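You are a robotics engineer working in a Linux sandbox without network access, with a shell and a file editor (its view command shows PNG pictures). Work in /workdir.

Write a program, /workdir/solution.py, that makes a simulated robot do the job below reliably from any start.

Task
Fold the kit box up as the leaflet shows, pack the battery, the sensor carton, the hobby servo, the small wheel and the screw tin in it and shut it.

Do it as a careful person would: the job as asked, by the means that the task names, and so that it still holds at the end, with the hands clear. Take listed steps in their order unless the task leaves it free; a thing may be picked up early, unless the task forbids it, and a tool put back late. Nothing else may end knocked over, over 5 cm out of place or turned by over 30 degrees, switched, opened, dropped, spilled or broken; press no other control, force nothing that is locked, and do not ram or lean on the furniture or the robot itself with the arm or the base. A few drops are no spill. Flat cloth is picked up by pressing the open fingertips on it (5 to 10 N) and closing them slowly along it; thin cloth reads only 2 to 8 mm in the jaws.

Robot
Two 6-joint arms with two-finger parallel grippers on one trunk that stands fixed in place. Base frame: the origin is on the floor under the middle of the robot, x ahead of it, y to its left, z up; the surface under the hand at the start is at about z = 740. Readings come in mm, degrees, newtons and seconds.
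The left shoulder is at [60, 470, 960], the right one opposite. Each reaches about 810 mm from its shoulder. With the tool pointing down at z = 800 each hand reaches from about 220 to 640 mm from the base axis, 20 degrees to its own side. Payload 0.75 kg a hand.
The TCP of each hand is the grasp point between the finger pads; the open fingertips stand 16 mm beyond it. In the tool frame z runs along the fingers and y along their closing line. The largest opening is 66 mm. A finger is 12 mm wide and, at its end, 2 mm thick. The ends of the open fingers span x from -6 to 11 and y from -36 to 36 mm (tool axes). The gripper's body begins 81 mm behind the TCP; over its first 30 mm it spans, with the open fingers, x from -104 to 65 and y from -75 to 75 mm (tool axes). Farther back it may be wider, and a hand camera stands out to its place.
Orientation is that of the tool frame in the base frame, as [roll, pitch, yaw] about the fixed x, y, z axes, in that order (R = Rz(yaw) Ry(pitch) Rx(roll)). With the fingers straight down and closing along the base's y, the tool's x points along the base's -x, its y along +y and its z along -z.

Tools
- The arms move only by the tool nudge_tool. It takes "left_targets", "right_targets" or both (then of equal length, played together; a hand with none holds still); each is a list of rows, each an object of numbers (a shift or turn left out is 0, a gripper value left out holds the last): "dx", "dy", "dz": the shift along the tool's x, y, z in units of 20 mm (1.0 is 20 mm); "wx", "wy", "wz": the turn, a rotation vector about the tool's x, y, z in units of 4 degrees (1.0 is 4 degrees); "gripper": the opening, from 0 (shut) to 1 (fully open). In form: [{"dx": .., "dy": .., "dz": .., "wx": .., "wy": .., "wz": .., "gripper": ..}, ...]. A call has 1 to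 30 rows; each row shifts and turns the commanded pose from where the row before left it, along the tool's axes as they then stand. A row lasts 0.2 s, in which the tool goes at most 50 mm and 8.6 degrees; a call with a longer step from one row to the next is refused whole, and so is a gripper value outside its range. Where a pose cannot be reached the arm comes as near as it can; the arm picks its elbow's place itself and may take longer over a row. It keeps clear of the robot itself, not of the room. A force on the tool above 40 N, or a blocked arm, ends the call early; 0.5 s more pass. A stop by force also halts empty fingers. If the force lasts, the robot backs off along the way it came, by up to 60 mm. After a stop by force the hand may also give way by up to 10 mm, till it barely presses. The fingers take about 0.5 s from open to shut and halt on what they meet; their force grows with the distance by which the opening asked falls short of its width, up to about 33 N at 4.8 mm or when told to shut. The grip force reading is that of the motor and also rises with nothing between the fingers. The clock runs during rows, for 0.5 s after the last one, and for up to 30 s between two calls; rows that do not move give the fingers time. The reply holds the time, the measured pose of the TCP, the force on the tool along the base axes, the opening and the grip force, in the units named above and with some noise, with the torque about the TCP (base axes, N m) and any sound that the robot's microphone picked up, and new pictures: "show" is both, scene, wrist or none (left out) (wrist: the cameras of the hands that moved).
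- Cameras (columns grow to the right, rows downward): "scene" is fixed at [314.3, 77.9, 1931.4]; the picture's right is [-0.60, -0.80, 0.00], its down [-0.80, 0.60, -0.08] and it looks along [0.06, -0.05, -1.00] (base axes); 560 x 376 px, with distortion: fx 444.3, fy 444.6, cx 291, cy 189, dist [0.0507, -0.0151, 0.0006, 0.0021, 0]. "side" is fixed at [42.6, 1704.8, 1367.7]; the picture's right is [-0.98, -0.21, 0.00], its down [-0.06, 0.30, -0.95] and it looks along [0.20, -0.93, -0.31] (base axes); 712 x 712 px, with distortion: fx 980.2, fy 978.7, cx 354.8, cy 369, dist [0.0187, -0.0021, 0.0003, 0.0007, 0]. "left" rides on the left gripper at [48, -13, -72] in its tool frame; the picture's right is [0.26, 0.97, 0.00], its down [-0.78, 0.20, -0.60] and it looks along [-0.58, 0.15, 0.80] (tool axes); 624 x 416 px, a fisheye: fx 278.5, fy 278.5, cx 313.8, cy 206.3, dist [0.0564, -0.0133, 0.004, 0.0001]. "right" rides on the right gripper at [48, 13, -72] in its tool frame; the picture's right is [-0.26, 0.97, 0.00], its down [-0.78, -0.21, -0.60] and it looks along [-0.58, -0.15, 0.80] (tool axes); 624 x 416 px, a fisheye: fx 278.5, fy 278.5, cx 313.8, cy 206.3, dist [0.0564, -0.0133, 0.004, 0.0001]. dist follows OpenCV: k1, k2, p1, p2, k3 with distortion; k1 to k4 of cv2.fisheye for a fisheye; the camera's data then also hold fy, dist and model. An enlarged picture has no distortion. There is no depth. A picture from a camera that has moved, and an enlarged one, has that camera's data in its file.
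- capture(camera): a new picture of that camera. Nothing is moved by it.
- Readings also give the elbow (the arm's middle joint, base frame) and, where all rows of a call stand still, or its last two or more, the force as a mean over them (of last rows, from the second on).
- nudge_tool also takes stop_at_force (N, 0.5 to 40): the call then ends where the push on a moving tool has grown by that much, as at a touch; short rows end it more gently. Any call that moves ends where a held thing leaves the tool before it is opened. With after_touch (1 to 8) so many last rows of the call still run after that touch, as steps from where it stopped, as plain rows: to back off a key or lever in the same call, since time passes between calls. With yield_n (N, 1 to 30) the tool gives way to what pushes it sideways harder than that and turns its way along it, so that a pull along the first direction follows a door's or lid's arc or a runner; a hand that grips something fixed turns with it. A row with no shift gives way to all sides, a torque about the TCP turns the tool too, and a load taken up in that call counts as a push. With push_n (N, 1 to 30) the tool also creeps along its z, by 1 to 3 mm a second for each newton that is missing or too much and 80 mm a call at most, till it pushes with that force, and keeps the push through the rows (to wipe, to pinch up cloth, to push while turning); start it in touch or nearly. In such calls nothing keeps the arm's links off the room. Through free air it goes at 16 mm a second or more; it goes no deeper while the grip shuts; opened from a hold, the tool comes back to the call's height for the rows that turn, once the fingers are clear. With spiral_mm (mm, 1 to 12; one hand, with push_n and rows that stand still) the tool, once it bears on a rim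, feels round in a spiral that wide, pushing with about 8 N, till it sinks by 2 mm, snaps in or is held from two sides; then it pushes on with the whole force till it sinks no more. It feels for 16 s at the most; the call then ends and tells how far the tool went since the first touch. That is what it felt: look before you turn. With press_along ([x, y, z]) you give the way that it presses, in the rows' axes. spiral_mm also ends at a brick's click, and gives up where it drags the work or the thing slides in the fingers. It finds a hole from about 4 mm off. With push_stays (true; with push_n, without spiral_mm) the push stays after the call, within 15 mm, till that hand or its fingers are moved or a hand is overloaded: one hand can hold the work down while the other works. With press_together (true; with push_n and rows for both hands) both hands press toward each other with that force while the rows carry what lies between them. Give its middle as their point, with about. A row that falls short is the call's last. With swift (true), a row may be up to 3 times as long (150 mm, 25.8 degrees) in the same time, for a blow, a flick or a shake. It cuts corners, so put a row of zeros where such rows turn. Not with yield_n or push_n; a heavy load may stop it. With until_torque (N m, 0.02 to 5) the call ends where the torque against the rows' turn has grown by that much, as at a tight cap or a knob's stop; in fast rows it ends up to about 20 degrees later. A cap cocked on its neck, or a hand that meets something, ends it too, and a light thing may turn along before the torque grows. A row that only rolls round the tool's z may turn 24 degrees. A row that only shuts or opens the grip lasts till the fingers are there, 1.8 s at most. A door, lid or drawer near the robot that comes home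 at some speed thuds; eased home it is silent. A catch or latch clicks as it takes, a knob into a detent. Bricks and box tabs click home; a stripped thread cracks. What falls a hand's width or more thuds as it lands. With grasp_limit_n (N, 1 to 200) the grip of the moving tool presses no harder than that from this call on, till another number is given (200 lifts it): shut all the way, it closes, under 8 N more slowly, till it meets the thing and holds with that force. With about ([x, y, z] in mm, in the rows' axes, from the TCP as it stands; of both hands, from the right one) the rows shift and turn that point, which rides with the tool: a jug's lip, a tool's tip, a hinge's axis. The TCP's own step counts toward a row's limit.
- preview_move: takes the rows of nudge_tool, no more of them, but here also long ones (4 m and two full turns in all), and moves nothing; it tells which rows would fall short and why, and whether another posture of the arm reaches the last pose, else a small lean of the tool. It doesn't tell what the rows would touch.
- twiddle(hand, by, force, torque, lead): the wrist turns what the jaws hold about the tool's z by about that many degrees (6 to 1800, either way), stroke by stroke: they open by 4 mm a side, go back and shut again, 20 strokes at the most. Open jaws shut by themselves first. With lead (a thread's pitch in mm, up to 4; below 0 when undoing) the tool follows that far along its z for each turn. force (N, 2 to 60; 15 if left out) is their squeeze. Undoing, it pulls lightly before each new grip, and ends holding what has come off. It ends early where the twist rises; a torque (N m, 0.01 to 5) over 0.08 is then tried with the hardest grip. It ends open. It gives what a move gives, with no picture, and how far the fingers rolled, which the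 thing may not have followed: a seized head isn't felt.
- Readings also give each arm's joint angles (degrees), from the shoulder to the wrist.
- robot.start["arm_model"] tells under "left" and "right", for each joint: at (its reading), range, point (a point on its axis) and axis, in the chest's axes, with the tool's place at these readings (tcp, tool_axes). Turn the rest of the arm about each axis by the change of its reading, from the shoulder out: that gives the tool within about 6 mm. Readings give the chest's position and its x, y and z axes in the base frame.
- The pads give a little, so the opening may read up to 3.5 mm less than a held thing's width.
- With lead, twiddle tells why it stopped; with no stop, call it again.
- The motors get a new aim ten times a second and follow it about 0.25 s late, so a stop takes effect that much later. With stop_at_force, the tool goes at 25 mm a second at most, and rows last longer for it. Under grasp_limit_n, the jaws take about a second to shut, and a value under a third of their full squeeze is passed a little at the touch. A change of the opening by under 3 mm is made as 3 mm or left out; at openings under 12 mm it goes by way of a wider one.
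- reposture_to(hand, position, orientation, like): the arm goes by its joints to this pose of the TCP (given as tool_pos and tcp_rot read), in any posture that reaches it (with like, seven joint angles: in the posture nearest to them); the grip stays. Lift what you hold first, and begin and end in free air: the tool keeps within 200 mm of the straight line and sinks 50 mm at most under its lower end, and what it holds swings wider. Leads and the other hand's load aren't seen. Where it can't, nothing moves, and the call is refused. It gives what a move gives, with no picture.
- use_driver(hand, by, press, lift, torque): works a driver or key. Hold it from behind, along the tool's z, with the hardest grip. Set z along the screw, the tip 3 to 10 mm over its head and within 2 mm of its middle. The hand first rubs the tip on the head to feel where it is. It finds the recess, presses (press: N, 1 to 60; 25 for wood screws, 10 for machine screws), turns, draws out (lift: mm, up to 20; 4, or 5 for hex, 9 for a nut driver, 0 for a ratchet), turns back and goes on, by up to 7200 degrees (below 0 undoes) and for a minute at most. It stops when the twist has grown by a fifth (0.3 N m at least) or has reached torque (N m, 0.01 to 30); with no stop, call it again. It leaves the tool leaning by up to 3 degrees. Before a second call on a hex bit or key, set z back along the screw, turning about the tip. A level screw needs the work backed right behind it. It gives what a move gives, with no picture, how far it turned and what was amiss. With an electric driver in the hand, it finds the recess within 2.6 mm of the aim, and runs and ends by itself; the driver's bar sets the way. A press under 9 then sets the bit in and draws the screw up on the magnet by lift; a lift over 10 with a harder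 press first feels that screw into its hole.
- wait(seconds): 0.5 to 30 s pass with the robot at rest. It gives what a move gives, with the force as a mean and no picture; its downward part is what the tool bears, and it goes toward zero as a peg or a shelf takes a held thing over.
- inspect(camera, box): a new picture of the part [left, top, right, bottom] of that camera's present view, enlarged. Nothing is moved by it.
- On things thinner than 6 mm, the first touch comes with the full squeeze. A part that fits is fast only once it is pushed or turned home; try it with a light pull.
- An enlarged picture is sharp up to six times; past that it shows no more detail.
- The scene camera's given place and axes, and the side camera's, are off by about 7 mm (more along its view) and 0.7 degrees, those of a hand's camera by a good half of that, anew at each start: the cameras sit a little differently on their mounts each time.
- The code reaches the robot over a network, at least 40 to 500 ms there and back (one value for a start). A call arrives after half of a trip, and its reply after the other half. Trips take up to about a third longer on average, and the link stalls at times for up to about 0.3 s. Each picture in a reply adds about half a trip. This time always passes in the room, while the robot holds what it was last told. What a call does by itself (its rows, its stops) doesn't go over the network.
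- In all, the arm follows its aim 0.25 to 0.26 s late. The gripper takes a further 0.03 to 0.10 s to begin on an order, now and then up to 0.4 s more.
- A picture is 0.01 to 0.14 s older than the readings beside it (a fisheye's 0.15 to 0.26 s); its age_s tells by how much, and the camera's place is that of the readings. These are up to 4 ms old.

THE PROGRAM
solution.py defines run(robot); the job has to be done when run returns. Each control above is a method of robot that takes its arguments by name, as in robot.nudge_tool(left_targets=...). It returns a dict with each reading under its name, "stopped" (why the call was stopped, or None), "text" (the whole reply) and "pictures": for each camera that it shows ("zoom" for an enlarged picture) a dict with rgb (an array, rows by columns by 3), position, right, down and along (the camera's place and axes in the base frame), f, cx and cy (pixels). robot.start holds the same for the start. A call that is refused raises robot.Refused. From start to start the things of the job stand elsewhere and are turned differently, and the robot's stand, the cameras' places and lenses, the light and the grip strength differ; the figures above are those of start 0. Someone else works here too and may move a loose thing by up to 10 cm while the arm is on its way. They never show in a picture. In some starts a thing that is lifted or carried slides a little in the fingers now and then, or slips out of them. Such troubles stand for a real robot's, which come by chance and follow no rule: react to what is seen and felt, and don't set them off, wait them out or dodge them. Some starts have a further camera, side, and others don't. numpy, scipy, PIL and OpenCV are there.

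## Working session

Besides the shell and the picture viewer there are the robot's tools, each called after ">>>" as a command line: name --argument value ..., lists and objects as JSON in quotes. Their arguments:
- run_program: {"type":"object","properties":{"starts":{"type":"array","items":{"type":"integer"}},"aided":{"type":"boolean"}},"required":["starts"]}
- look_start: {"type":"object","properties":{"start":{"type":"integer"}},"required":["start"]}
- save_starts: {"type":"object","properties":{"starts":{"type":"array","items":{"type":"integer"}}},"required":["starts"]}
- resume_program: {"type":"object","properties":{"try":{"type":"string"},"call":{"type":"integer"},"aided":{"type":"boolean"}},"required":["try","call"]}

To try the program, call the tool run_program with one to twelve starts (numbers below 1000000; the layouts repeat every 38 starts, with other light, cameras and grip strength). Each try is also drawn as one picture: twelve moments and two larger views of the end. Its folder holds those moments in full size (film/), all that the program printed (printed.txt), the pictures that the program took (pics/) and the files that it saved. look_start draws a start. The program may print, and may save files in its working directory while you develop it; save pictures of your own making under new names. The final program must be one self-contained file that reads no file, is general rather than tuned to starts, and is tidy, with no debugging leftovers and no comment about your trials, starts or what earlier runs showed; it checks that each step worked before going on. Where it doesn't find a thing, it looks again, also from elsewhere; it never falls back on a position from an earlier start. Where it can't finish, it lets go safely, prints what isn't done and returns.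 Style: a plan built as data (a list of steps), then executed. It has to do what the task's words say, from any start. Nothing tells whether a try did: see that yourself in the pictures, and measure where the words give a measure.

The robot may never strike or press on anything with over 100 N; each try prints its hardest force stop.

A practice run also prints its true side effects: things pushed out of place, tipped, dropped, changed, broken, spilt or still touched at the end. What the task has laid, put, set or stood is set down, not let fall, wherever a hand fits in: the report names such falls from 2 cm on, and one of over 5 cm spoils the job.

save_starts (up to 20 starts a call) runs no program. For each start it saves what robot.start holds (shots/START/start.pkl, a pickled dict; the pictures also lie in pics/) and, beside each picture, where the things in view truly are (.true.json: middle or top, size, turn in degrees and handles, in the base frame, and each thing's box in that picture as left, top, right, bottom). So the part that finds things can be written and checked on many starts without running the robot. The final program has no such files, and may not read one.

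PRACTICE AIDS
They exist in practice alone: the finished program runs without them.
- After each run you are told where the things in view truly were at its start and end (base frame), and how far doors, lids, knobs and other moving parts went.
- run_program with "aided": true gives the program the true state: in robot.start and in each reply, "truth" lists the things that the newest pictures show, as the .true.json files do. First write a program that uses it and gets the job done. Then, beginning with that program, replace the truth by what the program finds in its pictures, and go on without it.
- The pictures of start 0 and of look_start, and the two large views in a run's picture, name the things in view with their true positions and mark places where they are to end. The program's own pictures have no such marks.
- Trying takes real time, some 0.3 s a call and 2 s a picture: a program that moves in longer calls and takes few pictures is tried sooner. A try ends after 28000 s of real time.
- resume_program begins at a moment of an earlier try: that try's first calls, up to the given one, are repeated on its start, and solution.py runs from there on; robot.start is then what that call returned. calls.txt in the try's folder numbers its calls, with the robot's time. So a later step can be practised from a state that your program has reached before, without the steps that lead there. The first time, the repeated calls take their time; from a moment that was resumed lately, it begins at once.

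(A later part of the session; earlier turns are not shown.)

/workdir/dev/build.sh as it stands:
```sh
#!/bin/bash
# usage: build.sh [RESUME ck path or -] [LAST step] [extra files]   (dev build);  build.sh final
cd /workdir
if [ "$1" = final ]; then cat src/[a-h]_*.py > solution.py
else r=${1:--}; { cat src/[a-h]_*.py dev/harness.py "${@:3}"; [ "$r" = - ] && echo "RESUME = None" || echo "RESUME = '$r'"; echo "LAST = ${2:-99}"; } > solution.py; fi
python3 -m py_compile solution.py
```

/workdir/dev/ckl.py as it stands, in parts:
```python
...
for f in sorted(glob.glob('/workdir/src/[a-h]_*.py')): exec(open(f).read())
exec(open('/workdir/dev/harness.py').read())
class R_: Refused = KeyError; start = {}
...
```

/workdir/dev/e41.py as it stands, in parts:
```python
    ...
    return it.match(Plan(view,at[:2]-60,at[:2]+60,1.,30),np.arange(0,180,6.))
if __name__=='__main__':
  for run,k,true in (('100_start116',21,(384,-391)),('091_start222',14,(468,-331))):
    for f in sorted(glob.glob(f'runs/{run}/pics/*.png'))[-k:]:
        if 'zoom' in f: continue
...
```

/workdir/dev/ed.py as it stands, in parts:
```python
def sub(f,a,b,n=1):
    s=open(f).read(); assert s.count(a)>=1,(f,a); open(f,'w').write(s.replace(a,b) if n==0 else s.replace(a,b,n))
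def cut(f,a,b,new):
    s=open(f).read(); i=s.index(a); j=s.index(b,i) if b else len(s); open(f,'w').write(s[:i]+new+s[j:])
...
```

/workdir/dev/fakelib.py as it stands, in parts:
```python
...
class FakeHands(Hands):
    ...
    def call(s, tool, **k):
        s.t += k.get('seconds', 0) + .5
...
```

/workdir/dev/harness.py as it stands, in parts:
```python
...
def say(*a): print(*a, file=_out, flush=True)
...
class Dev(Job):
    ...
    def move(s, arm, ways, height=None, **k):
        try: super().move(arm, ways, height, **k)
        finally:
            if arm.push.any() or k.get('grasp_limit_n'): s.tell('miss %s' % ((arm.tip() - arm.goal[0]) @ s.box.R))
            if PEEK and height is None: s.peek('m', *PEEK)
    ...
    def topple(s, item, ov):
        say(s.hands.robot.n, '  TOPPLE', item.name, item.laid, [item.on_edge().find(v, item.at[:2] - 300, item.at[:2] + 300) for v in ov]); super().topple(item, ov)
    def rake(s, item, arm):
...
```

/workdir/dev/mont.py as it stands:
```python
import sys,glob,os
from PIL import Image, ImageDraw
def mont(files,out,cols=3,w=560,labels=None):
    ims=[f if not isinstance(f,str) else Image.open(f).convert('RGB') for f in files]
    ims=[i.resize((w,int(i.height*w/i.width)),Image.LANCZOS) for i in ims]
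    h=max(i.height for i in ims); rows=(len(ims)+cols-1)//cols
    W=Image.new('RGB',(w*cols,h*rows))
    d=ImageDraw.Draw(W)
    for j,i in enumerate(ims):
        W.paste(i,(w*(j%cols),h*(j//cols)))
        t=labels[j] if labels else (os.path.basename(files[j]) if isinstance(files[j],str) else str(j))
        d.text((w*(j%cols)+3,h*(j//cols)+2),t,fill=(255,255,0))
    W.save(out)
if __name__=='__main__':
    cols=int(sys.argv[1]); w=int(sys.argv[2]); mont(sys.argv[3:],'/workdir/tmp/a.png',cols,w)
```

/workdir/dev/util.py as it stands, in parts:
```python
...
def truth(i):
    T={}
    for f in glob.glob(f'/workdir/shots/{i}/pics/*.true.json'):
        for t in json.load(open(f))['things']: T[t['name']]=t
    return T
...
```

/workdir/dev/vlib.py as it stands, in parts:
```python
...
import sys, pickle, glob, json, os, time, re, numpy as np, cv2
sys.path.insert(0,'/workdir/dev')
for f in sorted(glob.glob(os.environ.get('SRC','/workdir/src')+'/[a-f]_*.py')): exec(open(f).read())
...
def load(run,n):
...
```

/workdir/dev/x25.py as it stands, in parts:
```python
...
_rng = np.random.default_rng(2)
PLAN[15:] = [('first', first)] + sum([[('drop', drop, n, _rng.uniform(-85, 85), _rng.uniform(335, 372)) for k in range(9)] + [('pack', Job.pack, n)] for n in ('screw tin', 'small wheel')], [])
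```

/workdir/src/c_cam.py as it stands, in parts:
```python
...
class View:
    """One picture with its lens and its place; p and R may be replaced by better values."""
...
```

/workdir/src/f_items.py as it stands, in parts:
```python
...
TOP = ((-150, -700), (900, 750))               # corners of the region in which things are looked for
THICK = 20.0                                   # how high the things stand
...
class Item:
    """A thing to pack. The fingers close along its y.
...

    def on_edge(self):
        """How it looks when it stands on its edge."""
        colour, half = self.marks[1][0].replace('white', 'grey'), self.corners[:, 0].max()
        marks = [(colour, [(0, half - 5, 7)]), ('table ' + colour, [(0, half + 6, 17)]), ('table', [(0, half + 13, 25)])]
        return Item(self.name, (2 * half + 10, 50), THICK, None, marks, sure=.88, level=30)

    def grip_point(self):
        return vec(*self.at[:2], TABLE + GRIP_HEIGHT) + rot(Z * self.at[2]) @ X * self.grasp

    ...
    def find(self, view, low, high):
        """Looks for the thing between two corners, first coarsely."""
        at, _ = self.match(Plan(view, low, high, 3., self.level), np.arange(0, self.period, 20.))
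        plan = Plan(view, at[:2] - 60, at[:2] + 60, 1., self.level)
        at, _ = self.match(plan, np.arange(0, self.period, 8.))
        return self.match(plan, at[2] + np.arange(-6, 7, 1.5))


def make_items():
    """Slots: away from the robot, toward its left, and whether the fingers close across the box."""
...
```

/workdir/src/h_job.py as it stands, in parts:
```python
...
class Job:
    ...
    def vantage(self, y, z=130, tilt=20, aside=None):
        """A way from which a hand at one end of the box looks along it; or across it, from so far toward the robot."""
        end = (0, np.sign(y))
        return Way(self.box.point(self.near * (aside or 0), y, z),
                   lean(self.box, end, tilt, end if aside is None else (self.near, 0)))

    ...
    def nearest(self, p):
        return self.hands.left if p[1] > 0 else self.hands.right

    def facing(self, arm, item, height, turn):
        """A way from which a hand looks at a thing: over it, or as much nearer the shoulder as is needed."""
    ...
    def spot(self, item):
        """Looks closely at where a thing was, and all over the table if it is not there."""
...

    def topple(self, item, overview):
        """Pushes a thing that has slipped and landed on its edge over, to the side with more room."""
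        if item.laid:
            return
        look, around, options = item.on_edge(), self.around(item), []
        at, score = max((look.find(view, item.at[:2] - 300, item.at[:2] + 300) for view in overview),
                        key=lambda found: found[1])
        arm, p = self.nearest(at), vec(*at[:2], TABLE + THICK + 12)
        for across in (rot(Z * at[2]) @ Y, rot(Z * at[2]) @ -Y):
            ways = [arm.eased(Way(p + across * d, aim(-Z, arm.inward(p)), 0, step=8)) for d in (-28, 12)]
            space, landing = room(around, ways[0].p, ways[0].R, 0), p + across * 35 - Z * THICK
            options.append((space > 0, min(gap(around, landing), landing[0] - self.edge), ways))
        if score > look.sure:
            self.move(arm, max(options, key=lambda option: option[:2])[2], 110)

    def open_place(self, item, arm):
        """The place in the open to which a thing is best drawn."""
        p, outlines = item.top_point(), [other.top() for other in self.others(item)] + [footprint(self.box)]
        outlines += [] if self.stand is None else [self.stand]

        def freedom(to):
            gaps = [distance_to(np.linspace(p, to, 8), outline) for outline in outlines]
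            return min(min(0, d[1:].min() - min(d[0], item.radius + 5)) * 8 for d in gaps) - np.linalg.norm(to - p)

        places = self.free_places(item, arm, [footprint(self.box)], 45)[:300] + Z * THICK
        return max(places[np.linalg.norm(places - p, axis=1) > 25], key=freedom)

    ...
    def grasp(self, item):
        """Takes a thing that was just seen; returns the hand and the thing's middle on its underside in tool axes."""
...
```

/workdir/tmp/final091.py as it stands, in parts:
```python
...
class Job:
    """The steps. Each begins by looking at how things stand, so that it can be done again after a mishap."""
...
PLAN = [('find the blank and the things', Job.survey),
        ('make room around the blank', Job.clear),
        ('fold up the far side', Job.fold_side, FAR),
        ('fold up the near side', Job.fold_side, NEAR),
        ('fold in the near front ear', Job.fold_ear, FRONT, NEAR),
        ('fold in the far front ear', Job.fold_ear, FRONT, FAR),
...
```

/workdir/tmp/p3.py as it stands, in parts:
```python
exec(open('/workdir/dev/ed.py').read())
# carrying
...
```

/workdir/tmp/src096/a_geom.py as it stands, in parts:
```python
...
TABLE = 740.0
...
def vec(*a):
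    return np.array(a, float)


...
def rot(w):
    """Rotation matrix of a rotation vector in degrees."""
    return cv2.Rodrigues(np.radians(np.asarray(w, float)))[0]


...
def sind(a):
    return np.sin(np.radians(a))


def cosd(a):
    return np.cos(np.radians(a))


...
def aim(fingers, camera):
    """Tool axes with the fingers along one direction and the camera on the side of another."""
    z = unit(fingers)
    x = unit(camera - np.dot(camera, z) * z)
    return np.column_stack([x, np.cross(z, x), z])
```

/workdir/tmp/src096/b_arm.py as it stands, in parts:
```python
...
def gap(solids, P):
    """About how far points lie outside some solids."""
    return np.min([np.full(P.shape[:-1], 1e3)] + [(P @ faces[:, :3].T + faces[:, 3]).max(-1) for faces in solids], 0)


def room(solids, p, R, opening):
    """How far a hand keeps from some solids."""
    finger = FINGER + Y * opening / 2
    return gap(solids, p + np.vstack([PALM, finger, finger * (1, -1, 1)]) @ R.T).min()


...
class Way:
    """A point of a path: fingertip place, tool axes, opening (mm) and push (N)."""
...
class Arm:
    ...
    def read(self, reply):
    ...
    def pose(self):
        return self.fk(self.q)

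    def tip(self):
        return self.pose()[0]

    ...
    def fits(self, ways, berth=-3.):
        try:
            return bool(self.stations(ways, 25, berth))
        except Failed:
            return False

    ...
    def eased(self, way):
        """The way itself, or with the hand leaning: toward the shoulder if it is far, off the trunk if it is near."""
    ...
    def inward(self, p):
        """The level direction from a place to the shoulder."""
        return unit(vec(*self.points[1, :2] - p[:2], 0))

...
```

```bash
cd /workdir; ls runs | tail -12; tail -30 runs/102_start116/out.txt | cut -c1-220; ls runs/102_start116/pics | tail -30
```

```text
096_start1052
096_start216
097_start1015
097_start1025
097_start1030
097_start1038
097_start27
098_start118
099_start118
100_start116
101_start116
102_start116
484 TROUBLE the small wheel is not in sight ['drop', 'spot']
484    at l [ 113 -358  248] F[ 2 -1 -1] w66 | r [101 402 250] F[ 1  1 -2] w66
485   peek trouble front=90 top=81 inner=98 flap=66 Rbe=91 Rw=95 Lw=96
488   found again [407.6  20.5 179.1]
489  sight small wheel False [ 472. -375.    0.] 0.03  [474.0, -370.0, 767.0]
490  sight small wheel False [ 472. -375.    0.] 0.11  [474.0, -370.0, 767.0]
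494  item small wheel [ 472. -375.    0.] 0.70 true [474.0, -370.0, 767.0] 1.0
495  sight small wheel False [ 472. -375.    0.] 0.03  [474.0, -370.0, 767.0]
496  sight small wheel False [ 472. -375.    0.] 0.11  [474.0, -370.0, 767.0]
499   TOPPLE small wheel False [(array([ 472. , -382. ,   -1.5]), np.float32(0.82728875))]
500  sight small wheel False [ 472. -375.    0.] 0.03  [474.0, -370.0, 767.0]
501  sight small wheel False [ 472. -375.    0.] 0.09  [474.0, -370.0, 767.0]
505  item small wheel [ 472. -375.    0.] 0.70 true [474.0, -370.0, 767.0] 1.0
505 TROUBLE the small wheel is not in sight ['drop', 'spot']
505    at l [ 113 -358  251] F[3 0 0] w66 | r [102 402 250] F[ 1  0 -1] w66
506   peek trouble front=90 top=81 inner=98 flap=66 Rbe=91 Rw=95 Lw=96
509   found again [407.6  20.5 179.1]
510  sight small wheel False [ 472. -375.    0.] 0.03  [474.0, -370.0, 767.0]
511  sight small wheel False [ 472. -375.    0.] 0.15  [474.0, -370.0, 767.0]
515  item small wheel [ 472. -375.    0.] 0.70 true [474.0, -370.0, 767.0] 1.0
516  sight small wheel False [ 472. -375.    0.] 0.03  [474.0, -370.0, 767.0]
517  sight small wheel False [ 472. -375.    0.] 0.14  [474.0, -370.0, 767.0]
520   TOPPLE small wheel False [(array([ 473. , -382. ,    4.5]), np.float32(0.82339776))]
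521  sight small wheel False [ 472. -375.    0.] 0.03  [474.0, -370.0, 767.0]
522  sight small wheel False [ 472. -375.    0.] 0.14  [474.0, -370.0, 767.0]
526  item small wheel [ 472. -375.    0.] 0.70 true [474.0, -370.0, 767.0] 1.0
526 TROUBLE the small wheel is not in sight ['drop', 'spot']
526    at l [ 113 -358  250] F[ 2 -1 -1] w66 | r [ 99 403 252] F[2 1 0] w66
527   peek trouble front=90 top=81 inner=98 flap=66 Rbe=91 Rw=95 Lw=96
527 GAVE UP drop
562_scene.json
562_scene.png
563_right.json
563_right.png
564_right.json
564_right.png
567_scene.json
567_scene.png
568_left.json
568_left.png
568_right.json
568_right.png
569_right.json
569_right.png
570_right.json
570_right.png
573_scene.json
573_scene.png
574_right.json
574_right.png
575_right.json
575_right.png
578_scene.json
578_scene.png
579_left.json
579_left.png
579_right.json
579_right.png
580_zoom.json
580_zoom.png
```

```bash
cd /workdir; cat > dev/e42.py <<'EOF'
import sys; sys.path.insert(0,'/workdir/dev')
from vlib import *
IT={i.name:i for i in make_items()}
def edge(self, mid=True):
    face, rim = (colours.replace('white', 'grey') for colours, _ in self.marks[:2])
    half = self.corners[:, 0].max()
    both = ' '.join({*face.split(), *rim.split(), 'table'}) if mid else 'table '+rim
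    marks = [(rim, [(0, half - 5, 7)]), (both, [(0, half + 6, 17)]), ('table', [(0, half + 13, 25)])]
    return Item(self.name, (2 * half + 10, 50), THICK, None, marks, sure=.88, level=30)
def view(f):
    j=json.load(open(f[:-4]+'.json')); j['rgb']=cv2.imread(f)[...,::-1].copy(); return View(j)
if __name__=='__main__':
  for run,k,true,name in (('102_start116',16,(474,-370),'small wheel'),('100_start116',14,(384,-391),'screw tin'),('091_start222',14,(468,-331),'screw tin')):
    for f in sorted(glob.glob(f'runs/{run}/pics/*.png'))[-k:]:
        if 'zoom' in f: continue
        v=view(f); it=edge(IT[name]); at,s=it.find(v,vec(*true)-300,vec(*true)+300); a2,s2=it.find(v,vec(*true)-30,vec(*true)+30)
        print(run,f[-14:],'all',at,'%.2f'%s,'near',a2,'%.2f'%s2)
  for d in sorted(glob.glob('shots/*'))[:40]:
    f=glob.glob(d+'/pics/*scene.png')[0]; v=view(f)
    print(d,' '.join('%s %s %.2f'%(n[:9],*edge(i).find(v,*TOP)) for n,i in IT.items()))
EOF
OMP_NUM_THREADS=1 timeout 550 python3 dev/e42.py
```

```text
102_start116 /562_scene.png all [ 490.  -390.     4.5] 0.89 near [ 490.  -390.     4.5] 0.89
102_start116 /563_right.png all [ 475.  -370.    -1.5] 0.92 near [ 475.  -370.    -1.5] 0.92
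102_start116 /564_right.png all [ 474.  -364.     3.5] 0.95 near [ 474.  -364.     3.5] 0.95
102_start116 /567_scene.png all [ 490.  -390.     4.5] 0.89 near [ 490.  -390.     4.5] 0.89
102_start116 s/568_left.png all [ 530. -137.   21.] 0.48 near [ 384. -460.  182.] 0.00
102_start116 /568_right.png all [ 466.  -361.    -1.5] 0.99 near [ 466.  -361.    -1.5] 0.99
102_start116 /569_right.png all [ 477.  -371.    -1.5] 0.92 near [ 477.  -371.    -1.5] 0.92
102_start116 /570_right.png all [ 474.  -363.     6.5] 0.95 near [ 474. -363.    5.] 0.95
102_start116 /573_scene.png all [ 490. -389.    3.] 0.89 near [ 490. -389.    3.] 0.89
102_start116 /574_right.png all [ 475.  -370.    -1.5] 0.93 near [ 475.  -370.    -1.5] 0.93
102_start116 /575_right.png all [ 474.  -363.     4.5] 0.95 near [ 474. -363.    3.] 0.95
102_start116 /578_scene.png all [ 490.  -389.     1.5] 0.89 near [ 490.  -389.     1.5] 0.89
102_start116 s/579_left.png all [ 533.  -136.    19.5] 0.49 near [ 384. -460.  182.] 0.00
102_start116 /579_right.png all [ 467.  -361.    -1.5] 0.99 near [ 467.  -361.    -1.5] 0.99
100_start116 /307_right.png all [ 374. -375.   69.] 0.99 near [ 374. -375.   69.] 0.99
100_start116 /308_right.png all [ 381. -385.   64.] 0.99 near [ 381. -385.   64.] 0.99
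100_start116 /309_right.png all [ 563.  -276.   105.5] 0.89 near [ 384. -373.   45.] 0.84
100_start116 /312_scene.png all [ 402.  -399.    59.5] 0.99 near [ 402.  -399.    59.5] 0.99
100_start116 s/313_left.png all [ 510. -119.  107.] 0.51 near [ 294. -481.  182.] 0.00
100_start116 /313_right.png all [ 379. -377.   59.] 0.99 near [ 379. -377.   59.] 0.99
100_start116 s/314_left.png all [  24. -751.  182.] 0.00 near [ 294. -481.  182.] 0.00
100_start116 /314_right.png all [ 377.  -377.    65.5] 0.99 near [ 377.  -377.    65.5] 0.99
100_start116 s/315_left.png all [ 405. -518.   91.] 0.93 near [ 396. -424.    0.] 0.42
100_start116 /315_right.png all [ 383.  -376.    65.5] 0.98 near [ 383.  -376.    65.5] 0.97
100_start116 s/316_left.png all [ 570.  -241.   100.5] 0.79 near [ 294. -481.  182.] 0.00
100_start116 /316_right.png all [ 373. -375.   67.] 0.99 near [ 373. -375.   67.] 0.99
091_start222 s/394_left.png all [ 487. -137.   85.] 0.84 near [ 378. -421.  182.] 0.00
091_start222 /394_right.png all [ 489.  -326.    57.5] 0.93 near [ 489.  -326.    57.5] 0.93
091_start222 /397_scene.png all [ 466. -316.   80.] 0.93 near [ 466. -316.   80.] 0.93
091_start222 s/398_left.png all [ 458. -437.   93.] 0.89 near [ 454. -361.   93.] 0.78
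091_start222 /399_right.png all [ 476.  -326.    65.5] 0.96 near [ 476. -325.   64.] 0.96
091_start222 /400_right.png all [ 634.  -253.    65.5] 0.88 near [ 476. -325.   80.] 0.85
091_start222 /403_scene.png all [ 466. -316.   75.] 0.93 near [ 466. -316.   75.] 0.93
091_start222 s/404_left.png all [ 487. -137.   85.] 0.85 near [ 378. -421.  182.] 0.00
091_start222 /404_right.png all [ 489.  -325.    57.5] 0.93 near [ 489.  -325.    62.5] 0.92
091_start222 /405_right.png all [ 477.  -325.    65.5] 0.97 near [ 477.  -325.    65.5] 0.97
091_start222 /406_right.png all [ 632.  -252.    65.5] 0.88 near [ 475.  -325.    84.5] 0.85
091_start222 /409_scene.png all [ 465. -316.   80.] 0.93 near [ 465. -316.   80.] 0.93
091_start222 s/410_left.png all [ 488. -138.   85.] 0.85 near [ 378. -421.  182.] 0.00
091_start222 /410_right.png all [ 489. -327.   53.] 0.92 near [ 489. -327.   53.] 0.92
shots/0 battery [533.  314.  131.5] 0.83 sensor ca [458.  393.  139.5] 0.88 hobby ser [302.  446.  177.5] 0.68 small whe [521.  257.   35.5] 0.78 screw tin [ 425.  -369.   108.5] 0.92
shots/1 battery [328. 441.  27.] 0.63 sensor ca [596. 339. 173.] 0.88 hobby ser [366. 384.  67.] 0.82 small whe [ 201. -382.   88.] 0.85 screw tin [ 564. -282.   24.] 0.93
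shots/10 battery [ 446.  -373.    41.5] 0.05 sensor ca [524. 335.  37.] 0.82 hobby ser [297. 395.  93.] 0.86 small whe [593. 379.   8.] 0.78 screw tin [ 711.  -376.    65.5] 0.88
shots/1000 battery [470. 391. 144.] 0.89 sensor ca [370.  348.   49.5] 0.88 hobby ser [251.  260.  110.5] 0.49 small whe [ 178.  -420.    89.5] 0.88 screw tin [ 524.  -502.    94.5] 0.93
shots/1001 battery [636.  253.   92.5] 0.88 sensor ca [469. 439.  77.] 0.87 hobby ser [536.  274.   17.5] 0.89 small whe [196. 331.  91.] 0.85 screw tin [ 375. -452.  144.] 0.92
shots/1002 battery [421. 263.  48.] 0.79 sensor ca [528. 183. 168.] 0.86 hobby ser [277. 372. 104.] 0.89 small whe [578.  -78.   91.5] 0.86 screw tin [ 423.  -503.    11.5] 0.92
shots/1003 battery [433. 574. 155.] 0.77 sensor ca [286.  396.   46.5] 0.80 hobby ser [493. 335. 104.] 0.88 small whe [461.  514.   73.5] 0.85 screw tin [ 591. -192.  154.] 0.92
shots/1004 battery [481.  343.   20.5] 0.87 sensor ca [605. 353.   8.] 0.89 hobby ser [384. 375.  72.] 0.79 small whe [ 364.  -246.     1.5] 0.82 screw tin [ 635.  -311.    44.5] 0.93
shots/1005 battery [360. 629. 101.] 0.84 sensor ca [304. 492. 136.] 0.54 hobby ser [567. 429. 168.] 0.75 small whe [545.  474.  110.5] 0.85 screw tin [ 539. -252.  170.] 0.92
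shots/1006 battery [677.  207.  161.5] 0.90 sensor ca [455.  321.   76.5] 0.87 hobby ser [361.  352.  113.5] 0.82 small whe [ 489. -205.   96.] 0.87 screw tin [ 254.  -391.    84.5] 0.88
shots/1007 battery [558. 329.  11.] 0.91 sensor ca [670.  337.   86.5] 0.89 hobby ser [415.  411.  171.5] 0.87 small whe [ 457. -335.   16.] 0.82 screw tin [ 592. -336.  117.] 0.92
shots/1008 battery [306. 389. 144.] 0.90 sensor ca [222.  554.   89.5] 0.62 hobby ser [ 836. -252.  176.] 0.33 small whe [574.  420.  164.5] 0.84 screw tin [ 430. -337.  117.] 0.93
shots/1009 battery [397. 337.  43.] 0.75 sensor ca [287.  409.   33.5] 0.87 hobby ser [288.  292.   46.5] 0.90 small whe [551. -29.  88.] 0.86 screw tin [408. 393.   5.] 0.89
shots/1010 battery [394. 456.  59.] 0.63 sensor ca [636.  285.  166.5] 0.88 hobby ser [607. 457. 176.] 0.85 small whe [385. 367.  64.] 0.84 screw tin [ 611. -304.   35.] 0.92
shots/1011 battery [527.  415.  105.5] 0.70 sensor ca [335.  355.  115.5] 0.87 hobby ser [251. 211.  85.] 0.88 small whe [683.  222.   89.5] 0.86 screw tin [ 253.  -440.    68.5] 0.92
shots/1012 battery [469. 462.  53.] 0.89 sensor ca [661. 308. 160.] 0.88 hobby ser [327.  468.   17.5] 0.87 small whe [566. -71.  80.] 0.80 screw tin [ 594.  -296.    62.5] 0.91
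shots/1013 battery [351. 418. 123.] 0.91 sensor ca [381.  513.   97.5] 0.87 hobby ser [452. 380.  75.] 0.91 small whe [ 654. -103.   88.] 0.88 screw tin [ 687. -371.   75.] 0.88
shots/1014 battery [352. 449. 128.] 0.90 sensor ca [464.  528.  172.5] 0.87 hobby ser [546. 439.  85.] 0.94 small whe [ 580.  -186.    86.5] 0.85 screw tin [ 319. -374.   69.] 0.88
shots/1015 battery [439.  394.  121.5] 0.91 sensor ca [621. 314. 109.] 0.86 hobby ser [385. 309.  64.] 0.89 small whe [ 535. -298.   85.] 0.81 screw tin [ 611.  -439.   105.5] 0.92
shots/1016 battery [593. 273.  43.] 0.91 sensor ca [380.  377.    9.5] 0.88 hobby ser [474. 373.  96.] 0.90 small whe [278. 499. 171.] 0.84 screw tin [ 428.  -428.    19.5] 0.92
shots/1017 battery [473.  344.   22.5] 0.91 sensor ca [593.  329.  171.5] 0.88 hobby ser [720.  244.  158.5] 0.88 small whe [ 662.  -553.    -1.5] 0.75 screw tin [ 322. -299.   59.] 0.89
shots/1018 battery [394. 598.  67.] 0.91 sensor ca [512. 510. 149.] 0.85 hobby ser [338. 551.  91.] 0.83 small whe [584.  446.   89.5] 0.87 screw tin [ 320.  -181.   174.5] 0.92
shots/1019 battery [337. 297. 171.] 0.87 sensor ca [482.  237.  134.5] 0.87 hobby ser [269.  365.   49.5] 0.89 small whe [485.  478.  124.5] 0.81 screw tin [ 435.  -421.   134.5] 0.92
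shots/1020 battery [386.  447.    3.5] 0.92 sensor ca [495.  424.   30.5] 0.75 hobby ser [245. 522.  51.] 0.90 small whe [708.  378.   89.5] 0.87 screw tin [710.  379.   92.5] 0.86
shots/1021 battery [514. 246. 107.] 0.91 sensor ca [478. 387.  69.] 0.88 hobby ser [308. 263. 123.] 0.47 small whe [175.  316.   89.5] 0.87 screw tin [ 608. -249.  155.] 0.93
shots/1022 battery [508. 311.  21.] 0.67 sensor ca [218.  543.   92.5] 0.64 hobby ser [324.  378.   33.5] 0.87 small whe [581. -91.  93.] 0.87 screw tin [ 638.  -212.   150.5] 0.93
shots/1023 battery [606.  400.    1.5] 0.58 sensor ca [253. 515.  88.] 0.54 hobby ser [409. 471. 160.] 0.87 small whe [ 435. -239.   51.] 0.79 screw tin [ 298.  -199.    86.5] 0.92
shots/1024 battery [514. 295.  56.] 0.91 sensor ca [448.  460.  161.5] 0.86 hobby ser [ 705. -329.   67.] 0.30 small whe [604. 124.  91.] 0.88 screw tin [ 361. -363.   80.] 0.91
shots/1025 battery [255. 415. 176.] 0.89 sensor ca [360.  281.   86.5] 0.88 hobby ser [230. 207. 109.] 0.93 small whe [433.  241.   73.5] 0.84 screw tin [ 481.  -288.   134.5] 0.92
shots/1026 battery [562.  301.  132.5] 0.90 sensor ca [491. 385. 139.] 0.88 hobby ser [325. 439.   5.] 0.68 small whe [416.  317.   83.5] 0.88 screw tin [ 449. -390.   29.] 0.92
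shots/1027 battery [301. 470. 110.] 0.91 sensor ca [ 515.  -566.    89.5] 0.27 hobby ser [344. 384.  64.] 0.86 small whe [709. 322.  91.] 0.86 screw tin [467.  291.    9.5] 0.89
shots/1028 battery [355. 307. 107.] 0.82 sensor ca [453. 292.  77.] 0.88 hobby ser [ 791. -395.  171.] 0.38 small whe [ 597.  -610.    -1.5] 0.74 screw tin [ 376. -395.  182.] 0.92
shots/1029 battery [367.  385.  177.5] 0.89 sensor ca [624.  217.  158.5] 0.89 hobby ser [548. 284. 133.] 0.88 small whe [ 319. -121.  165.] 0.79 screw tin [ 417. -400.  136.] 0.92
shots/1030 battery [392.  303.  166.5] 0.83 sensor ca [615.  223.  177.5] 0.86 hobby ser [517. 319.  24.] 0.91 small whe [449. 324. 165.] 0.79 screw tin [ 390.  -502.   164.5] 0.92
shots/1031 battery [388. 374.  19.] 0.89 sensor ca [479. 302. 176.] 0.71 hobby ser [294.  372.  102.5] 0.92 small whe [ 486. -214.  101.] 0.84 screw tin [ 472. -124.  165.] 0.94
shots/1032 battery [253.  455.  121.5] 0.91 sensor ca [467.  427.   81.5] 0.67 hobby ser [325. 587. 107.] 0.88 small whe [654. 464.  19.] 0.78 screw tin [ 466.  -306.    54.5] 0.92
shots/1033 battery [272.  373.   22.5] 0.90 sensor ca [597.  347.  174.5] 0.76 hobby ser [ 780. -227.  110.] 0.28 small whe [697. 406.  85.] 0.83 screw tin [ 585. -219.   48.] 0.92
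shots/1034 battery [594. 262. 136.] 0.83 sensor ca [456. 342.  45.] 0.69 hobby ser [332.  352.  153.5] 0.93 small whe [ 513. -174.   91.] 0.82 screw tin [ 578.  -337.    68.5] 0.92
shots/1035 battery [282.  415.  142.5] 0.60 sensor ca [441.  494.   57.5] 0.88 hobby ser [334.  483.   12.5] 0.79 small whe [473.  321.   97.5] 0.86 screw tin [ 474.  -340.    17.5] 0.93
shots/1036 battery [439.  451.   14.5] 0.74 sensor ca [508. 398.  37.] 0.75 hobby ser [ 753. -206.  141.] 0.32 small whe [ 639. -126.   88.] 0.88 screw tin [ 300.  -307.   105.5] 0.93
```

```bash
cd /workdir; cat > tmp/p.py <<'EOF'
exec(open('/workdir/dev/ed.py').read())
cut(F,"    def on_edge(self):","    def grip_point",'''    def on_edge(self):
        """How it looks when it stands on its edge."""
        face, rim = (colours.replace('white', 'grey') for colours, _ in self.marks[:2])
        half, beside = self.corners[:, 0].max(), ' '.join({'table', rim, *face.split()})
        marks = [(rim, [(0, half - 5, 7)]), (beside, [(0, half + 6, 17)]), ('table', [(0, half + 13, 25)])]
        return Item(self.name, (2 * half + 10, 50), THICK, None, marks, sure=.9, level=30)

''')
cut(H,"    def topple(self","    def open_place",'''    def topple(self, item, overview):
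        """Pushes a thing that has slipped and landed on its edge over, to the side with more room."""
        if item.laid:
            return
        look, around, options = item.on_edge(), self.around(item), []
        look.at, _ = max((look.find(view, item.at[:2] - 250, item.at[:2] + 250) for view in overview),
                         key=lambda found: found[1])
        arm = self.nearest(look.at)
        at, score = look.find(self.view(arm, self.facing(arm, look, 120, 0)), look.at[:2] - 30, look.at[:2] + 30)
        if score < look.sure:
            return
        item.at, p = at, vec(*at[:2], TABLE + THICK + 12)
        for across in (rot(Z * at[2]) @ Y, rot(Z * at[2]) @ -Y):
            ways = [arm.eased(Way(p + across * d, aim(-Z, arm.inward(p)), 0, step=8)) for d in (-32, 12)]
            space, landing = room(around, ways[0].p, ways[0].R, 0), p + across * 35 - Z * THICK
            options.append((space > 0, min(gap(around, landing), landing[0] - self.edge), ways))
        self.move(arm, max(options, key=lambda option: option[:2])[2], 110)

''')
EOF
python3 tmp/p.py; cat dev/ed.py
cat > dev/x27.py <<'EOF'

def upend(job, name, x, y, turn):
    spy = job.hands.robot; item = job.items[name]
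    job.spot(item); arm, offset = job.grasp(item)
    p = vec(x, y, TABLE + 130); inward = rot(Z * turn) @ arm.inward(p)
    job.move(arm, [Way(arm.tip() + Z * 12, arm.pose()[1], step=6), arm.eased(Way(vec(*arm.tip()[:2], TABLE + 130), arm.pose()[1])), Way(p, aim(-Z, inward))], step=25, laden=True)
    R = aim(-Z * cosd(80) - inward * sind(80), inward - Z)
    job.move(arm, [Way(p, R), Way(p - Z * 68, R, step=10), Way(p - Z * 68, R, 66, dwell=6), Way(p, R, step=10), Way(p, aim(-Z, inward))], step=15)
    job.hands.call('wait', seconds=3); item.at[:2] = p[:2]
    v = job.view(arm, job.facing(arm, item, 190, 0)); t = spy.truth[name]
    say(spy.n, 'UPEND', name, 'seen' if name in spy.fresh else 'UNSEEN', t['centre'], 'tilt', t['tilt'])
def first(job): job.look(job.front, job.vantage(-260, 150, 10))
Dev.upend = upend; Dev.first = first
PLAN[15:] = [('first', first)] + sum([[('upend', upend, n, 520, -130 + 0 * t, t) if 0 else ('upend', upend, n, 480, -400, t) for t in (0, 25)] + [('pack', Job.pack, n)] for n in ('screw tin', 'small wheel')], [])
EOF
grep -n "item " runs/085_start116/out.txt | head -12; sed -n 1,12p runs/102_start116/out.txt | cut -c1-200
```

```text
def sub(f,a,b,n=1):
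    s=open(f).read(); assert s.count(a)>=1,(f,a); open(f,'w').write(s.replace(a,b) if n==0 else s.replace(a,b,n))
def cut(f,a,b,new):
    s=open(f).read(); i=s.index(a); j=s.index(b,i) if b else len(s); open(f,'w').write(s[:i]+new+s[j:])
A,B,C,D,E,F,G,H=['/workdir/src/'+n+'.py' for n in 'a_geom b_arm c_cam d_box e_track f_items g_paths h_job'.split()]
2:12  item battery [362. 313. 104.] 0.85 true [359.0, 316.0, 749.0] -76.0
3:12  item sensor carton [466. 284.  77.] 0.88 true [464.0, 290.0, 750.0] -102.0
4:12  item hobby servo [297.  203.   17.5] 0.76 true [284.0, 198.0, 750.0] -166.0
5:12  item small wheel [ 282. -411.    0.] 0.86 true [283.0, -407.0, 750.0] 140.0
6:12  item screw tin [ 373. -399.    0.] 0.91 true [374.0, -395.0, 750.0] 94.0
190 == 15 first t=658
192  look l [408.   20.6 179. ] err [ 3.  -4.4  0. ] share 0.81/1   | 
192 == 16 drop t=666
193  sight screw tin True [ 375. -398.    0.] 0.96 0.97  [374.0, -395.0, 750.0]
194  sight screw tin True [ 376. -397.    0.] 0.96 0.97  [374.0, -395.0, 750.0]
196    miss [-1.2  1.4 -0.2] l [   4 -260  151] F[-2  1 -1] w66 | r [ 24 419   4] F[1 0 0] w46
198 !! {'heard': 'thud'}
200 DROP screw tin -41 346 seen [-44.8 391.9  10. ] tilt 0
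200 == 17 drop t=689
201  sight screw tin True [ 447.4 -375.4    0. ] 0.96 0.97  [446.0, -372.0, 750.0]
202  sight screw tin True [ 447.4 -374.4    0. ] 0.96 0.97  [446.0, -372.0, 750.0]
204    miss [ 0.2  0.5 -0.9] l [   5 -261  152] F[-1  0  0] w66 | r [-46 395   4] F[0 0 0] w46
```

```bash
cd /workdir; sed -i "s/('upend', upend, n, 520, -130 + 0 \* t, t) if 0 else //" dev/x27.py; python3 - <<'EOF'
exec(open('/workdir/dev/ed.py').read())
sub('/workdir/dev/harness.py',"say(s.hands.robot.n, '  TOPPLE', item.name, item.laid, [item.on_edge().find(v, item.at[:2] - 300, item.at[:2] + 300) for v in ov]); super().topple(item, ov)","say(s.hands.robot.n, '  TOPPLE', item.name, item.laid, [item.on_edge().find(v, item.at[:2] - 250, item.at[:2] + 250) for v in ov]); super().topple(item, ov); say(s.hands.robot.n, '  TOPPLED', item.at)")
EOF
dev/build.sh 085_start116/ck_190.pkl 99 dev/x27.py
```

```text
(no output)
```

>>> resume_program --try "085_start116" --call 190 --aided true

```text
start 116: the program ran to its end; ended at 838 s after 79 calls; force stops 0; side effects: kit screws was dropped, not set down; screw tin was let fall 12 cm into its place; picture: runs/103_start116/film.png
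truly, at the start (base frame, mm): kit box middle [428.0, 11.0, 741.0], turned -176.0 degrees; battery middle [359.0, 316.0, 749.0], turned -76.0 degrees; kit box inside top [428.0, 9.0, 743.0], turned -176.0 degrees; sensor carton middle [464.0, 290.0, 750.0], turned -102.0 degrees; hobby servo middle [284.0, 198.0, 750.0], turned -166.0 degrees; small wheel middle [283.0, -407.0, 750.0], turned 140.0 degrees; screw tin middle [374.0, -395.0, 750.0], turned 94.0 degrees; kit box right back ear middle [318.0, -120.0, 741.0], turned to 0.0 degrees (shut 90.0, open 0.0); kit box right lid wing middle [337.0, -241.0, 741.0], turned to 0.0 degrees (shut 90.0, open 0.0); kit box right front ear middle [302.0, 125.0, 741.0], turned to -0.0 degrees (shut 90.0, open 0.0); kit box back wall middle [436.0, -112.0, 741.0], turned to -0.0 degrees (shut 90.0, open 0.0); kit box front wall middle [419.0, 134.0, 741.0], turned to -0.0 degrees (shut 90.0, open 0.0); kit box wall top middle [417.0, 163.0, 741.0], turned to -0.0 degrees (shut 90.0, open 0.0); kit box right side middle [310.0, 3.0, 741.0], turned to 0.0 degrees (shut 90.0, open 0.0); kit box lid middle [444.0, -230.0, 741.0], turned to 0.0 degrees (shut 90.0, open 0.0); kit box inner wall middle [415.0, 193.0, 741.0], turned to -0.0 degrees (shut 90.0, open 0.0)
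truly, at the end (base frame, mm): kit box middle [405.0, 25.0, 741.0], turned 179.0 degrees; battery middle [353.0, 394.0, 749.0], turned -77.0 degrees; kit box inside top [405.0, 23.0, 743.0], turned 179.0 degrees; sensor carton middle [464.0, 375.0, 750.0], turned -103.0 degrees; hobby servo middle [313.0, 483.0, 750.0], turned -167.0 degrees; small wheel middle [283.0, -407.0, 750.0], turned 140.0 degrees; screw tin middle [468.0, -402.0, 750.0], turned -102.0 degrees; kit box lid flap middle [400.0, -317.0, 762.0], turned to 65.3 degrees (shut 90.0, open 0.0); kit box left lid wing middle [486.0, -221.0, 762.0], turned to 96.2 degrees (shut 90.0, open 0.0); kit box lid middle [402.0, -217.0, 742.0], turned to -0.0 degrees (shut 90.0, open 0.0); kit box right lid wing middle [316.0, -219.0, 762.0], turned to 95.2 degrees (shut 90.0, open 0.0); duct tape middle [790.0, -460.0, 764.0], turned -80.0 degrees; kit box back wall middle [403.0, -99.0, 742.0], turned to 0.0 degrees (shut 90.0, open 0.0); kit box left back ear middle [465.0, -70.0, 767.0], turned to 88.2 degrees (shut 90.0, open 0.0); kit box wall top middle [407.0, 118.0, 795.0], turned to 80.7 degrees (shut 90.0, open 0.0); kit box right back ear middle [342.0, -67.0, 767.0], turned to 90.7 degrees (shut 90.0, open 0.0)
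truly, parts that move: kit box right back ear turns from 90 (shut) to 0 (open) degrees: 0 at the start, 0 to 90.7 on the way, 90.7 at the end; kit box right lid wing turns from 90 (shut) to 0 (open) degrees: 0 at the start, 0 to 95.2 on the way, 95.2 at the end; kit box right front ear turns from 90 (shut) to 0 (open) degrees: -0 at the start, -0 to -0 on the way, -0 at the end; kit box back wall turns from 90 (shut) to 0 (open) degrees: -0 at the start, -0 to -0 on the way, 0 at the end; kit box front wall turns from 90 (shut) to 0 (open) degrees: -0 at the start, -0 to 89.6 on the way, 89.6 at the end; kit box wall top turns from 90 (shut) to 0 (open) degrees: -0 at the start, -0 to 80.7 on the way, 80.7 at the end; kit box right side turns from 90 (shut) to 0 (open) degrees: 0 at the start, 0 to 91.3 on the way, 91.3 at the end; kit box lid turns from 90 (shut) to 0 (open) degrees: 0 at the start, 0 to 0 on the way, -0 at the end
Trouble trying to upend: the right arm cannot reach [ 480. -400.  802.]
Trouble trying to upend: the right arm cannot reach [ 480. -400.  802.]
Trouble trying to upend: the right arm cannot reach [ 480. -400.  802.]
Trouble trying to upend: the right arm cannot reach [ 480. -400.  802.]
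Trouble trying to upend: stopped in row 7 (right hand): the held thing left the tool; the commanded pose is now the measured one
Trouble trying to upend: the right arm cannot reach [ 480. -400.  802.]
Trouble trying to upend: the right arm cannot reach [ 480. -400.  802.]
```

```bash
cd /workdir; cat > dev/x27.py <<'EOF'

def upend(job, name, k):
    spy = job.hands.robot; item = job.items[name]
    job.spot(item); arm, offset = job.grasp(item)
    job.move(arm, [Way(arm.tip() + Z * 12, arm.pose()[1], step=6), arm.eased(Way(vec(*arm.tip()[:2], TABLE + 130), arm.pose()[1]))], step=25, laden=True)
    found = []
    for tilt in (82, 78, 74):
      for x, y in ((560, -400), (520, -440), (480, -400), (440, -460), (600, -380), (400, -400)):
        for turn in range(-90, 91, 15):
            p = vec(x, y, TABLE + 130); inward = rot(Z * turn) @ arm.inward(p)
            R = aim(-Z * cosd(tilt) - inward * sind(tilt), inward - Z); R1 = aim(-Z * cosd(30) - inward * sind(30), inward - Z)
            ways = [Way(p, R1), Way(p, R), Way(p - Z * 68, R, step=10), Way(p - Z * 68, R, 66, dwell=6), Way(p, R, step=10), Way(p, R1)]
            if arm.fits(ways): found.append((tilt, x, y, turn, ways))
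      if found: break
    say('options', [f[:4] for f in found])
    *_, ways = found[k * (len(found) - 1)]
    job.move(arm, ways, step=15)
    job.hands.call('wait', seconds=3); item.at[:2] = ways[0].p[:2]
    v = job.view(arm, job.facing(arm, item, 190, 0)); t = spy.truth[name]
    say(spy.n, 'UPEND', name, 'seen' if name in spy.fresh else 'UNSEEN', t['centre'], 'tilt', t['tilt'])
def first(job): job.look(job.front, job.vantage(-260, 150, 10))
Dev.upend = upend; Dev.first = first
PLAN[15:] = [('first', first)] + sum([[('upend', upend, n, k) for k in (0, 1)] + [('pack', Job.pack, n)] for n in ('screw tin', 'small wheel')], [])
EOF
dev/build.sh 085_start116/ck_190.pkl 99 dev/x27.py
```

```text
(no output)
```

>>> resume_program --try "085_start116" --call 190 --aided true

```text
start 116: the program ran to its end; ended at 947 s after 100 calls; force stops 0; side effects: none; picture: runs/104_start116/film.png
truly, at the start (base frame, mm): kit box middle [428.0, 11.0, 741.0], turned -176.0 degrees; battery middle [359.0, 316.0, 749.0], turned -76.0 degrees; kit box inside top [428.0, 9.0, 743.0], turned -176.0 degrees; sensor carton middle [464.0, 290.0, 750.0], turned -102.0 degrees; hobby servo middle [284.0, 198.0, 750.0], turned -166.0 degrees; small wheel middle [283.0, -407.0, 750.0], turned 140.0 degrees; screw tin middle [374.0, -395.0, 750.0], turned 94.0 degrees; kit box right back ear middle [318.0, -120.0, 741.0], turned to 0.0 degrees (shut 90.0, open 0.0); kit box right lid wing middle [337.0, -241.0, 741.0], turned to 0.0 degrees (shut 90.0, open 0.0); kit box right front ear middle [302.0, 125.0, 741.0], turned to -0.0 degrees (shut 90.0, open 0.0); kit box back wall middle [436.0, -112.0, 741.0], turned to -0.0 degrees (shut 90.0, open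 0.0); kit box front wall middle [419.0, 134.0, 741.0], turned to -0.0 degrees (shut 90.0, open 0.0); kit box wall top middle [417.0, 163.0, 741.0], turned to -0.0 degrees (shut 90.0, open 0.0); kit box right side middle [310.0, 3.0, 741.0], turned to 0.0 degrees (shut 90.0, open 0.0); kit box lid middle [444.0, -230.0, 741.0], turned to 0.0 degrees (shut 90.0, open 0.0); kit box inner wall middle [415.0, 193.0, 741.0], turned to -0.0 degrees (shut 90.0, open 0.0)
truly, at the end (base frame, mm): kit box middle [406.0, 25.0, 741.0], turned 179.0 degrees; battery middle [353.0, 394.0, 749.0], turned -77.0 degrees; kit box inside top [406.0, 23.0, 743.0], turned 179.0 degrees; sensor carton middle [464.0, 375.0, 750.0], turned -103.0 degrees; hobby servo middle [313.0, 483.0, 750.0], turned -167.0 degrees; small wheel middle [440.0, -24.0, 753.0], turned 5.0 degrees; screw tin middle [371.0, -31.0, 753.0], turned -59.0 degrees; kit box left back ear middle [466.0, -70.0, 767.0], turned to 88.2 degrees (shut 90.0, open 0.0); kit box left side middle [497.0, 23.0, 768.0], turned to 91.1 degrees (shut 90.0, open 0.0); kit box right back ear middle [343.0, -67.0, 767.0], turned to 90.7 degrees (shut 90.0, open 0.0); kit box back wall middle [404.0, -99.0, 741.0], turned to 0.0 degrees (shut 90.0, open 0.0); kit box wall top middle [407.0, 118.0, 795.0], turned to 80.7 degrees (shut 90.0, open 0.0); kit box right side middle [315.0, 26.0, 768.0], turned to 91.3 degrees (shut 90.0, open 0.0); kit box inner wall middle [407.0, 114.0, 769.0], turned to 98.5 degrees (shut 90.0, open 0.0); kit box front wall middle [407.0, 121.0, 768.0], turned to 89.6 degrees (shut 90.0, open 0.0); kit box left lid wing middle [487.0, -221.0, 762.0], turned to 96.2 degrees (shut 90.0, open 0.0)
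truly, parts that move: kit box right back ear turns from 90 (shut) to 0 (open) degrees: 0 at the start, 0 to 90.7 on the way, 90.7 at the end; kit box right lid wing turns from 90 (shut) to 0 (open) degrees: 0 at the start, 0 to 95.2 on the way, 95.2 at the end; kit box right front ear turns from 90 (shut) to 0 (open) degrees: -0 at the start, -0 to 89.6 on the way, 89.6 at the end; kit box back wall turns from 90 (shut) to 0 (open) degrees: -0 at the start, -0 to -0 on the way, 0 at the end; kit box front wall turns from 90 (shut) to 0 (open) degrees: -0 at the start, -0 to 89.6 on the way, 89.6 at the end; kit box wall top turns from 90 (shut) to 0 (open) degrees: -0 at the start, -0 to 80.7 on the way, 80.7 at the end; kit box right side turns from 90 (shut) to 0 (open) degrees: 0 at the start, 0 to 91.3 on the way, 91.3 at the end; kit box lid turns from 90 (shut) to 0 (open) degrees: 0 at the start, 0 to 0 on the way, -0 at the end
Trouble trying to pack: the box is not where it was
```

```bash
cd /workdir; cut -c1-250 runs/104_start116/out.txt | head -120
```

```text
190 == 15 first t=658
192  look l [408.   20.6 179. ] err [ 3.  -4.4 -0. ] share 0.83/1   | 
192 == 16 upend t=666
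193  sight screw tin True [ 374. -398.    0.] 0.96 0.97  [374.0, -395.0, 750.0]
194  sight screw tin True [ 375. -397.    0.] 0.96 0.97  [374.0, -395.0, 750.0]
196    miss [ 1.   1.3 -0.4] l [   4 -260  151] F[-2  1 -1] w66 | r [ 27 419   4] F[1 0 0] w46
options [(82, 560, -400, -75), (82, 560, -400, -60), (82, 560, -400, -45), (82, 560, -400, -30), (82, 560, -400, 0), (82, 560, -400, 30), (82, 560, -400, 45), (82, 560, -400, 60), (82, 560, -400, 75), (82, 520, -440, -90), (82, 520, -440, -75), (82, 
201 UPEND screw tin seen [535.0, -353.0, 750.0] tilt 180
201 == 17 upend t=701
202  sight screw tin True [ 534. -357.    0.] 0.31 0.94  [535.0, -353.0, 750.0]
203  sight screw tin True [ 533. -357.    0.] 0.33 0.95  [535.0, -353.0, 750.0]
205    miss [-0.9  0.1  0.8] l [   5 -260  153] F[-1  0  0] w66 | r [-133  375    5] F[2 0 0] w46
options [(82, 560, -400, -75), (82, 560, -400, -60), (82, 560, -400, -45), (82, 560, -400, -30), (82, 560, -400, 0), (82, 560, -400, 30), (82, 560, -400, 45), (82, 560, -400, 60), (82, 560, -400, 75), (82, 520, -440, -90), (82, 520, -440, -75), (82, 
210 UPEND screw tin seen [401.0, -405.0, 764.0] tilt 98
210 == 18 pack t=734
211  look l [409.6  19.8 179. ] err [ 4.6 -5.2 -0. ] share 0.82/1   | 
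212  sight screw tin False [ 400. -400.    0.] 0.35 0.70  [401.0, -405.0, 764.0]
213  sight screw tin False [ 400. -400.    0.] 0.33 0.66  [401.0, -405.0, 764.0]
218  item screw tin [ 403. -414.    0.] 0.80 true [401.0, -405.0, 764.0] -173.0
219  sight screw tin False [ 403. -414.    0.] 0.33 0.69  [401.0, -405.0, 764.0]
220  sight screw tin False [ 403. -414.    0.] 0.34 0.66  [401.0, -405.0, 764.0]
223   TOPPLE screw tin False [(array([ 399., -407.,   32.]), np.float32(0.9688418))]
225   TOPPLED [ 403. -407.   16.]
226  sight screw tin True [ 406. -442.    0.] 0.96 0.97  [405.0, -438.0, 750.0]
227  sight screw tin True [ 406. -442.    0.] 0.96 0.97  [405.0, -438.0, 750.0]
229    miss [ 0.8  0.8 -0.9] l [ 263 -207  289] F[0 1 0] w66 | r [ -4 463   4] F[1 0 0] w46
231,232  look l [409.6  19.8 179. ] err [ 4.6 -5.2 -0. ] share 0.00/18   | 
237    miss [-2.1  0.2  0.9] l [ 296 -205  343] F[-1  0 -1] w66 | r [ -6 463   4] F[0 1 8] w46
237 TROUBLE the box is not where it was ['pack', 'carry', 'slot_now', 'look', 'look']
237    at l [ 296 -205  343] F[-1  0 -1] w66 | r [ -6 463   4] F[0 1 8] w46
238   peek trouble top=81 flap=65 Rbe=91 Rw=95 Lbe=88 Lw=96
242   found again [409.6  19.8 179. ]
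243  look l [408.2  19.9 179. ] err [ 3.2 -5.1  0. ] share 0.84/1   | 
244  sight screw tin True [ 408.2 -443.7    0. ] 0.96 0.97  [407.0, -440.0, 750.0]
245  sight screw tin True [ 408.2 -443.7    0. ] 0.96 0.98  [407.0, -440.0, 750.0]
247    miss [-0.3  0.9 -0.3] l [  -5 -260  151] F[2 0 0] w66 | r [ -8 464   4] F[1 0 1] w46
249  look l [408.  20. 179.] err [ 3. -5.  0.] share 0.78/1   | 
253    miss [-1.2 -1.2  2.1] l [  -6 -260  151] F[0 0 0] w66 | r [35 55  8] F[3 4 8] w46
255  look l [408.   20.3 179. ] err [ 3.  -4.7 -0. ] share 0.79/1   | 
256  sight screw tin True [375.  -30.7 123. ] 0.15 0.96 in [371.0, -31.0, 753.0]
256 == 19 upend t=847
257  sight small wheel True [ 283. -410.    0.] 0.89  [283.0, -407.0, 750.0]
258  sight small wheel True [ 284. -409.    0.] 0.90  [283.0, -407.0, 750.0]
260    miss [ 0.1  1.1 -0.7] l [  -6 -260  151] F[0 0 0] w66 | r [117 433   4] F[0 1 1] w53
options [(82, 560, -400, -75), (82, 560, -400, -60), (82, 560, -400, -45), (82, 560, -400, -30), (82, 560, -400, 0), (82, 560, -400, 30), (82, 560, -400, 45), (82, 560, -400, 60), (82, 560, -400, 75), (82, 520, -440, -90), (82, 520, -440, -75), (82, 
265 UPEND small wheel seen [532.0, -338.0, 750.0] tilt 180
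265 == 20 upend t=883
266  sight small wheel True [ 532. -343.    0.] 0.90  [532.0, -338.0, 750.0]
267  sight small wheel True [ 532. -342.    0.] 0.92  [532.0, -338.0, 750.0]
269    miss [ 0.9  0.4 -0.2] l [  -5 -260  150] F[0 0 0] w66 | r [-129  360    4] F[3 1 1] w52
options [(82, 560, -400, -75), (82, 560, -400, -60), (82, 560, -400, -45), (82, 560, -400, -30), (82, 560, -400, 0), (82, 560, -400, 30), (82, 560, -400, 45), (82, 560, -400, 60), (82, 560, -400, 75), (82, 520, -440, -90), (82, 520, -440, -75), (82, 
274 UPEND small wheel seen [412.0, -457.0, 750.0] tilt 0
274 == 21 pack t=917
275  look l [407.9  20.3 179. ] err [ 2.9 -4.7 -0. ] share 0.79/1   | 
276  sight small wheel True [ 412. -460.    0.] 0.88  [412.0, -457.0, 750.0]
277  sight small wheel True [ 412. -461.    0.] 0.91  [412.0, -457.0, 750.0]
279    miss [ 0.2 -0.  -1.4] l [  -1 -261  149] F[-3  1  0] w66 | r [-12 481   3] F[1 0 0] w52
281  look l [408.3  19.9 178.8] err [ 3.3 -5.1 -0.2] share 0.77/1   | 
285    miss [-0.6 -0.6  0.3] l [   0 -261  150] F[-1  0 -2] w66 | r [-34  48   7] F[2 2 5] w52
287  look l [408.9  20.3 178.9] err [ 2.9 -4.7 -0.1] share 0.78/1   | 
288  sight small wheel True [442.3 -26.2   0. ] 0.85 in [440.0, -24.0, 753.0]
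289   peek trouble front=90 top=81 inner=98 Rs=91 Rbe=91 Ls=91 Lbe=88 Lw=96
290 DONE t=946
```

```bash
cd /workdir; python3 dev/vv.py 104_start116 202 212 224 226 256 266; cat dev/vv.py
```

```text
import sys; sys.path.insert(0,'/workdir/dev')
import pickle,cv2,numpy as np
from PIL import Image
from mont import mont
run=sys.argv[1]
def im(n): 
    d=pickle.load(open(f'/workdir/runs/{run}/v{n:03d}.pkl','rb')); return Image.fromarray((255*(cv2.imdecode(d[1][0][1],1)/255)**.7).astype('u1'))
ns=list(map(int,sys.argv[2:]))
mont([im(n) for n in ns],'/workdir/tmp/a.png',3,480,[str(n) for n in ns])
```

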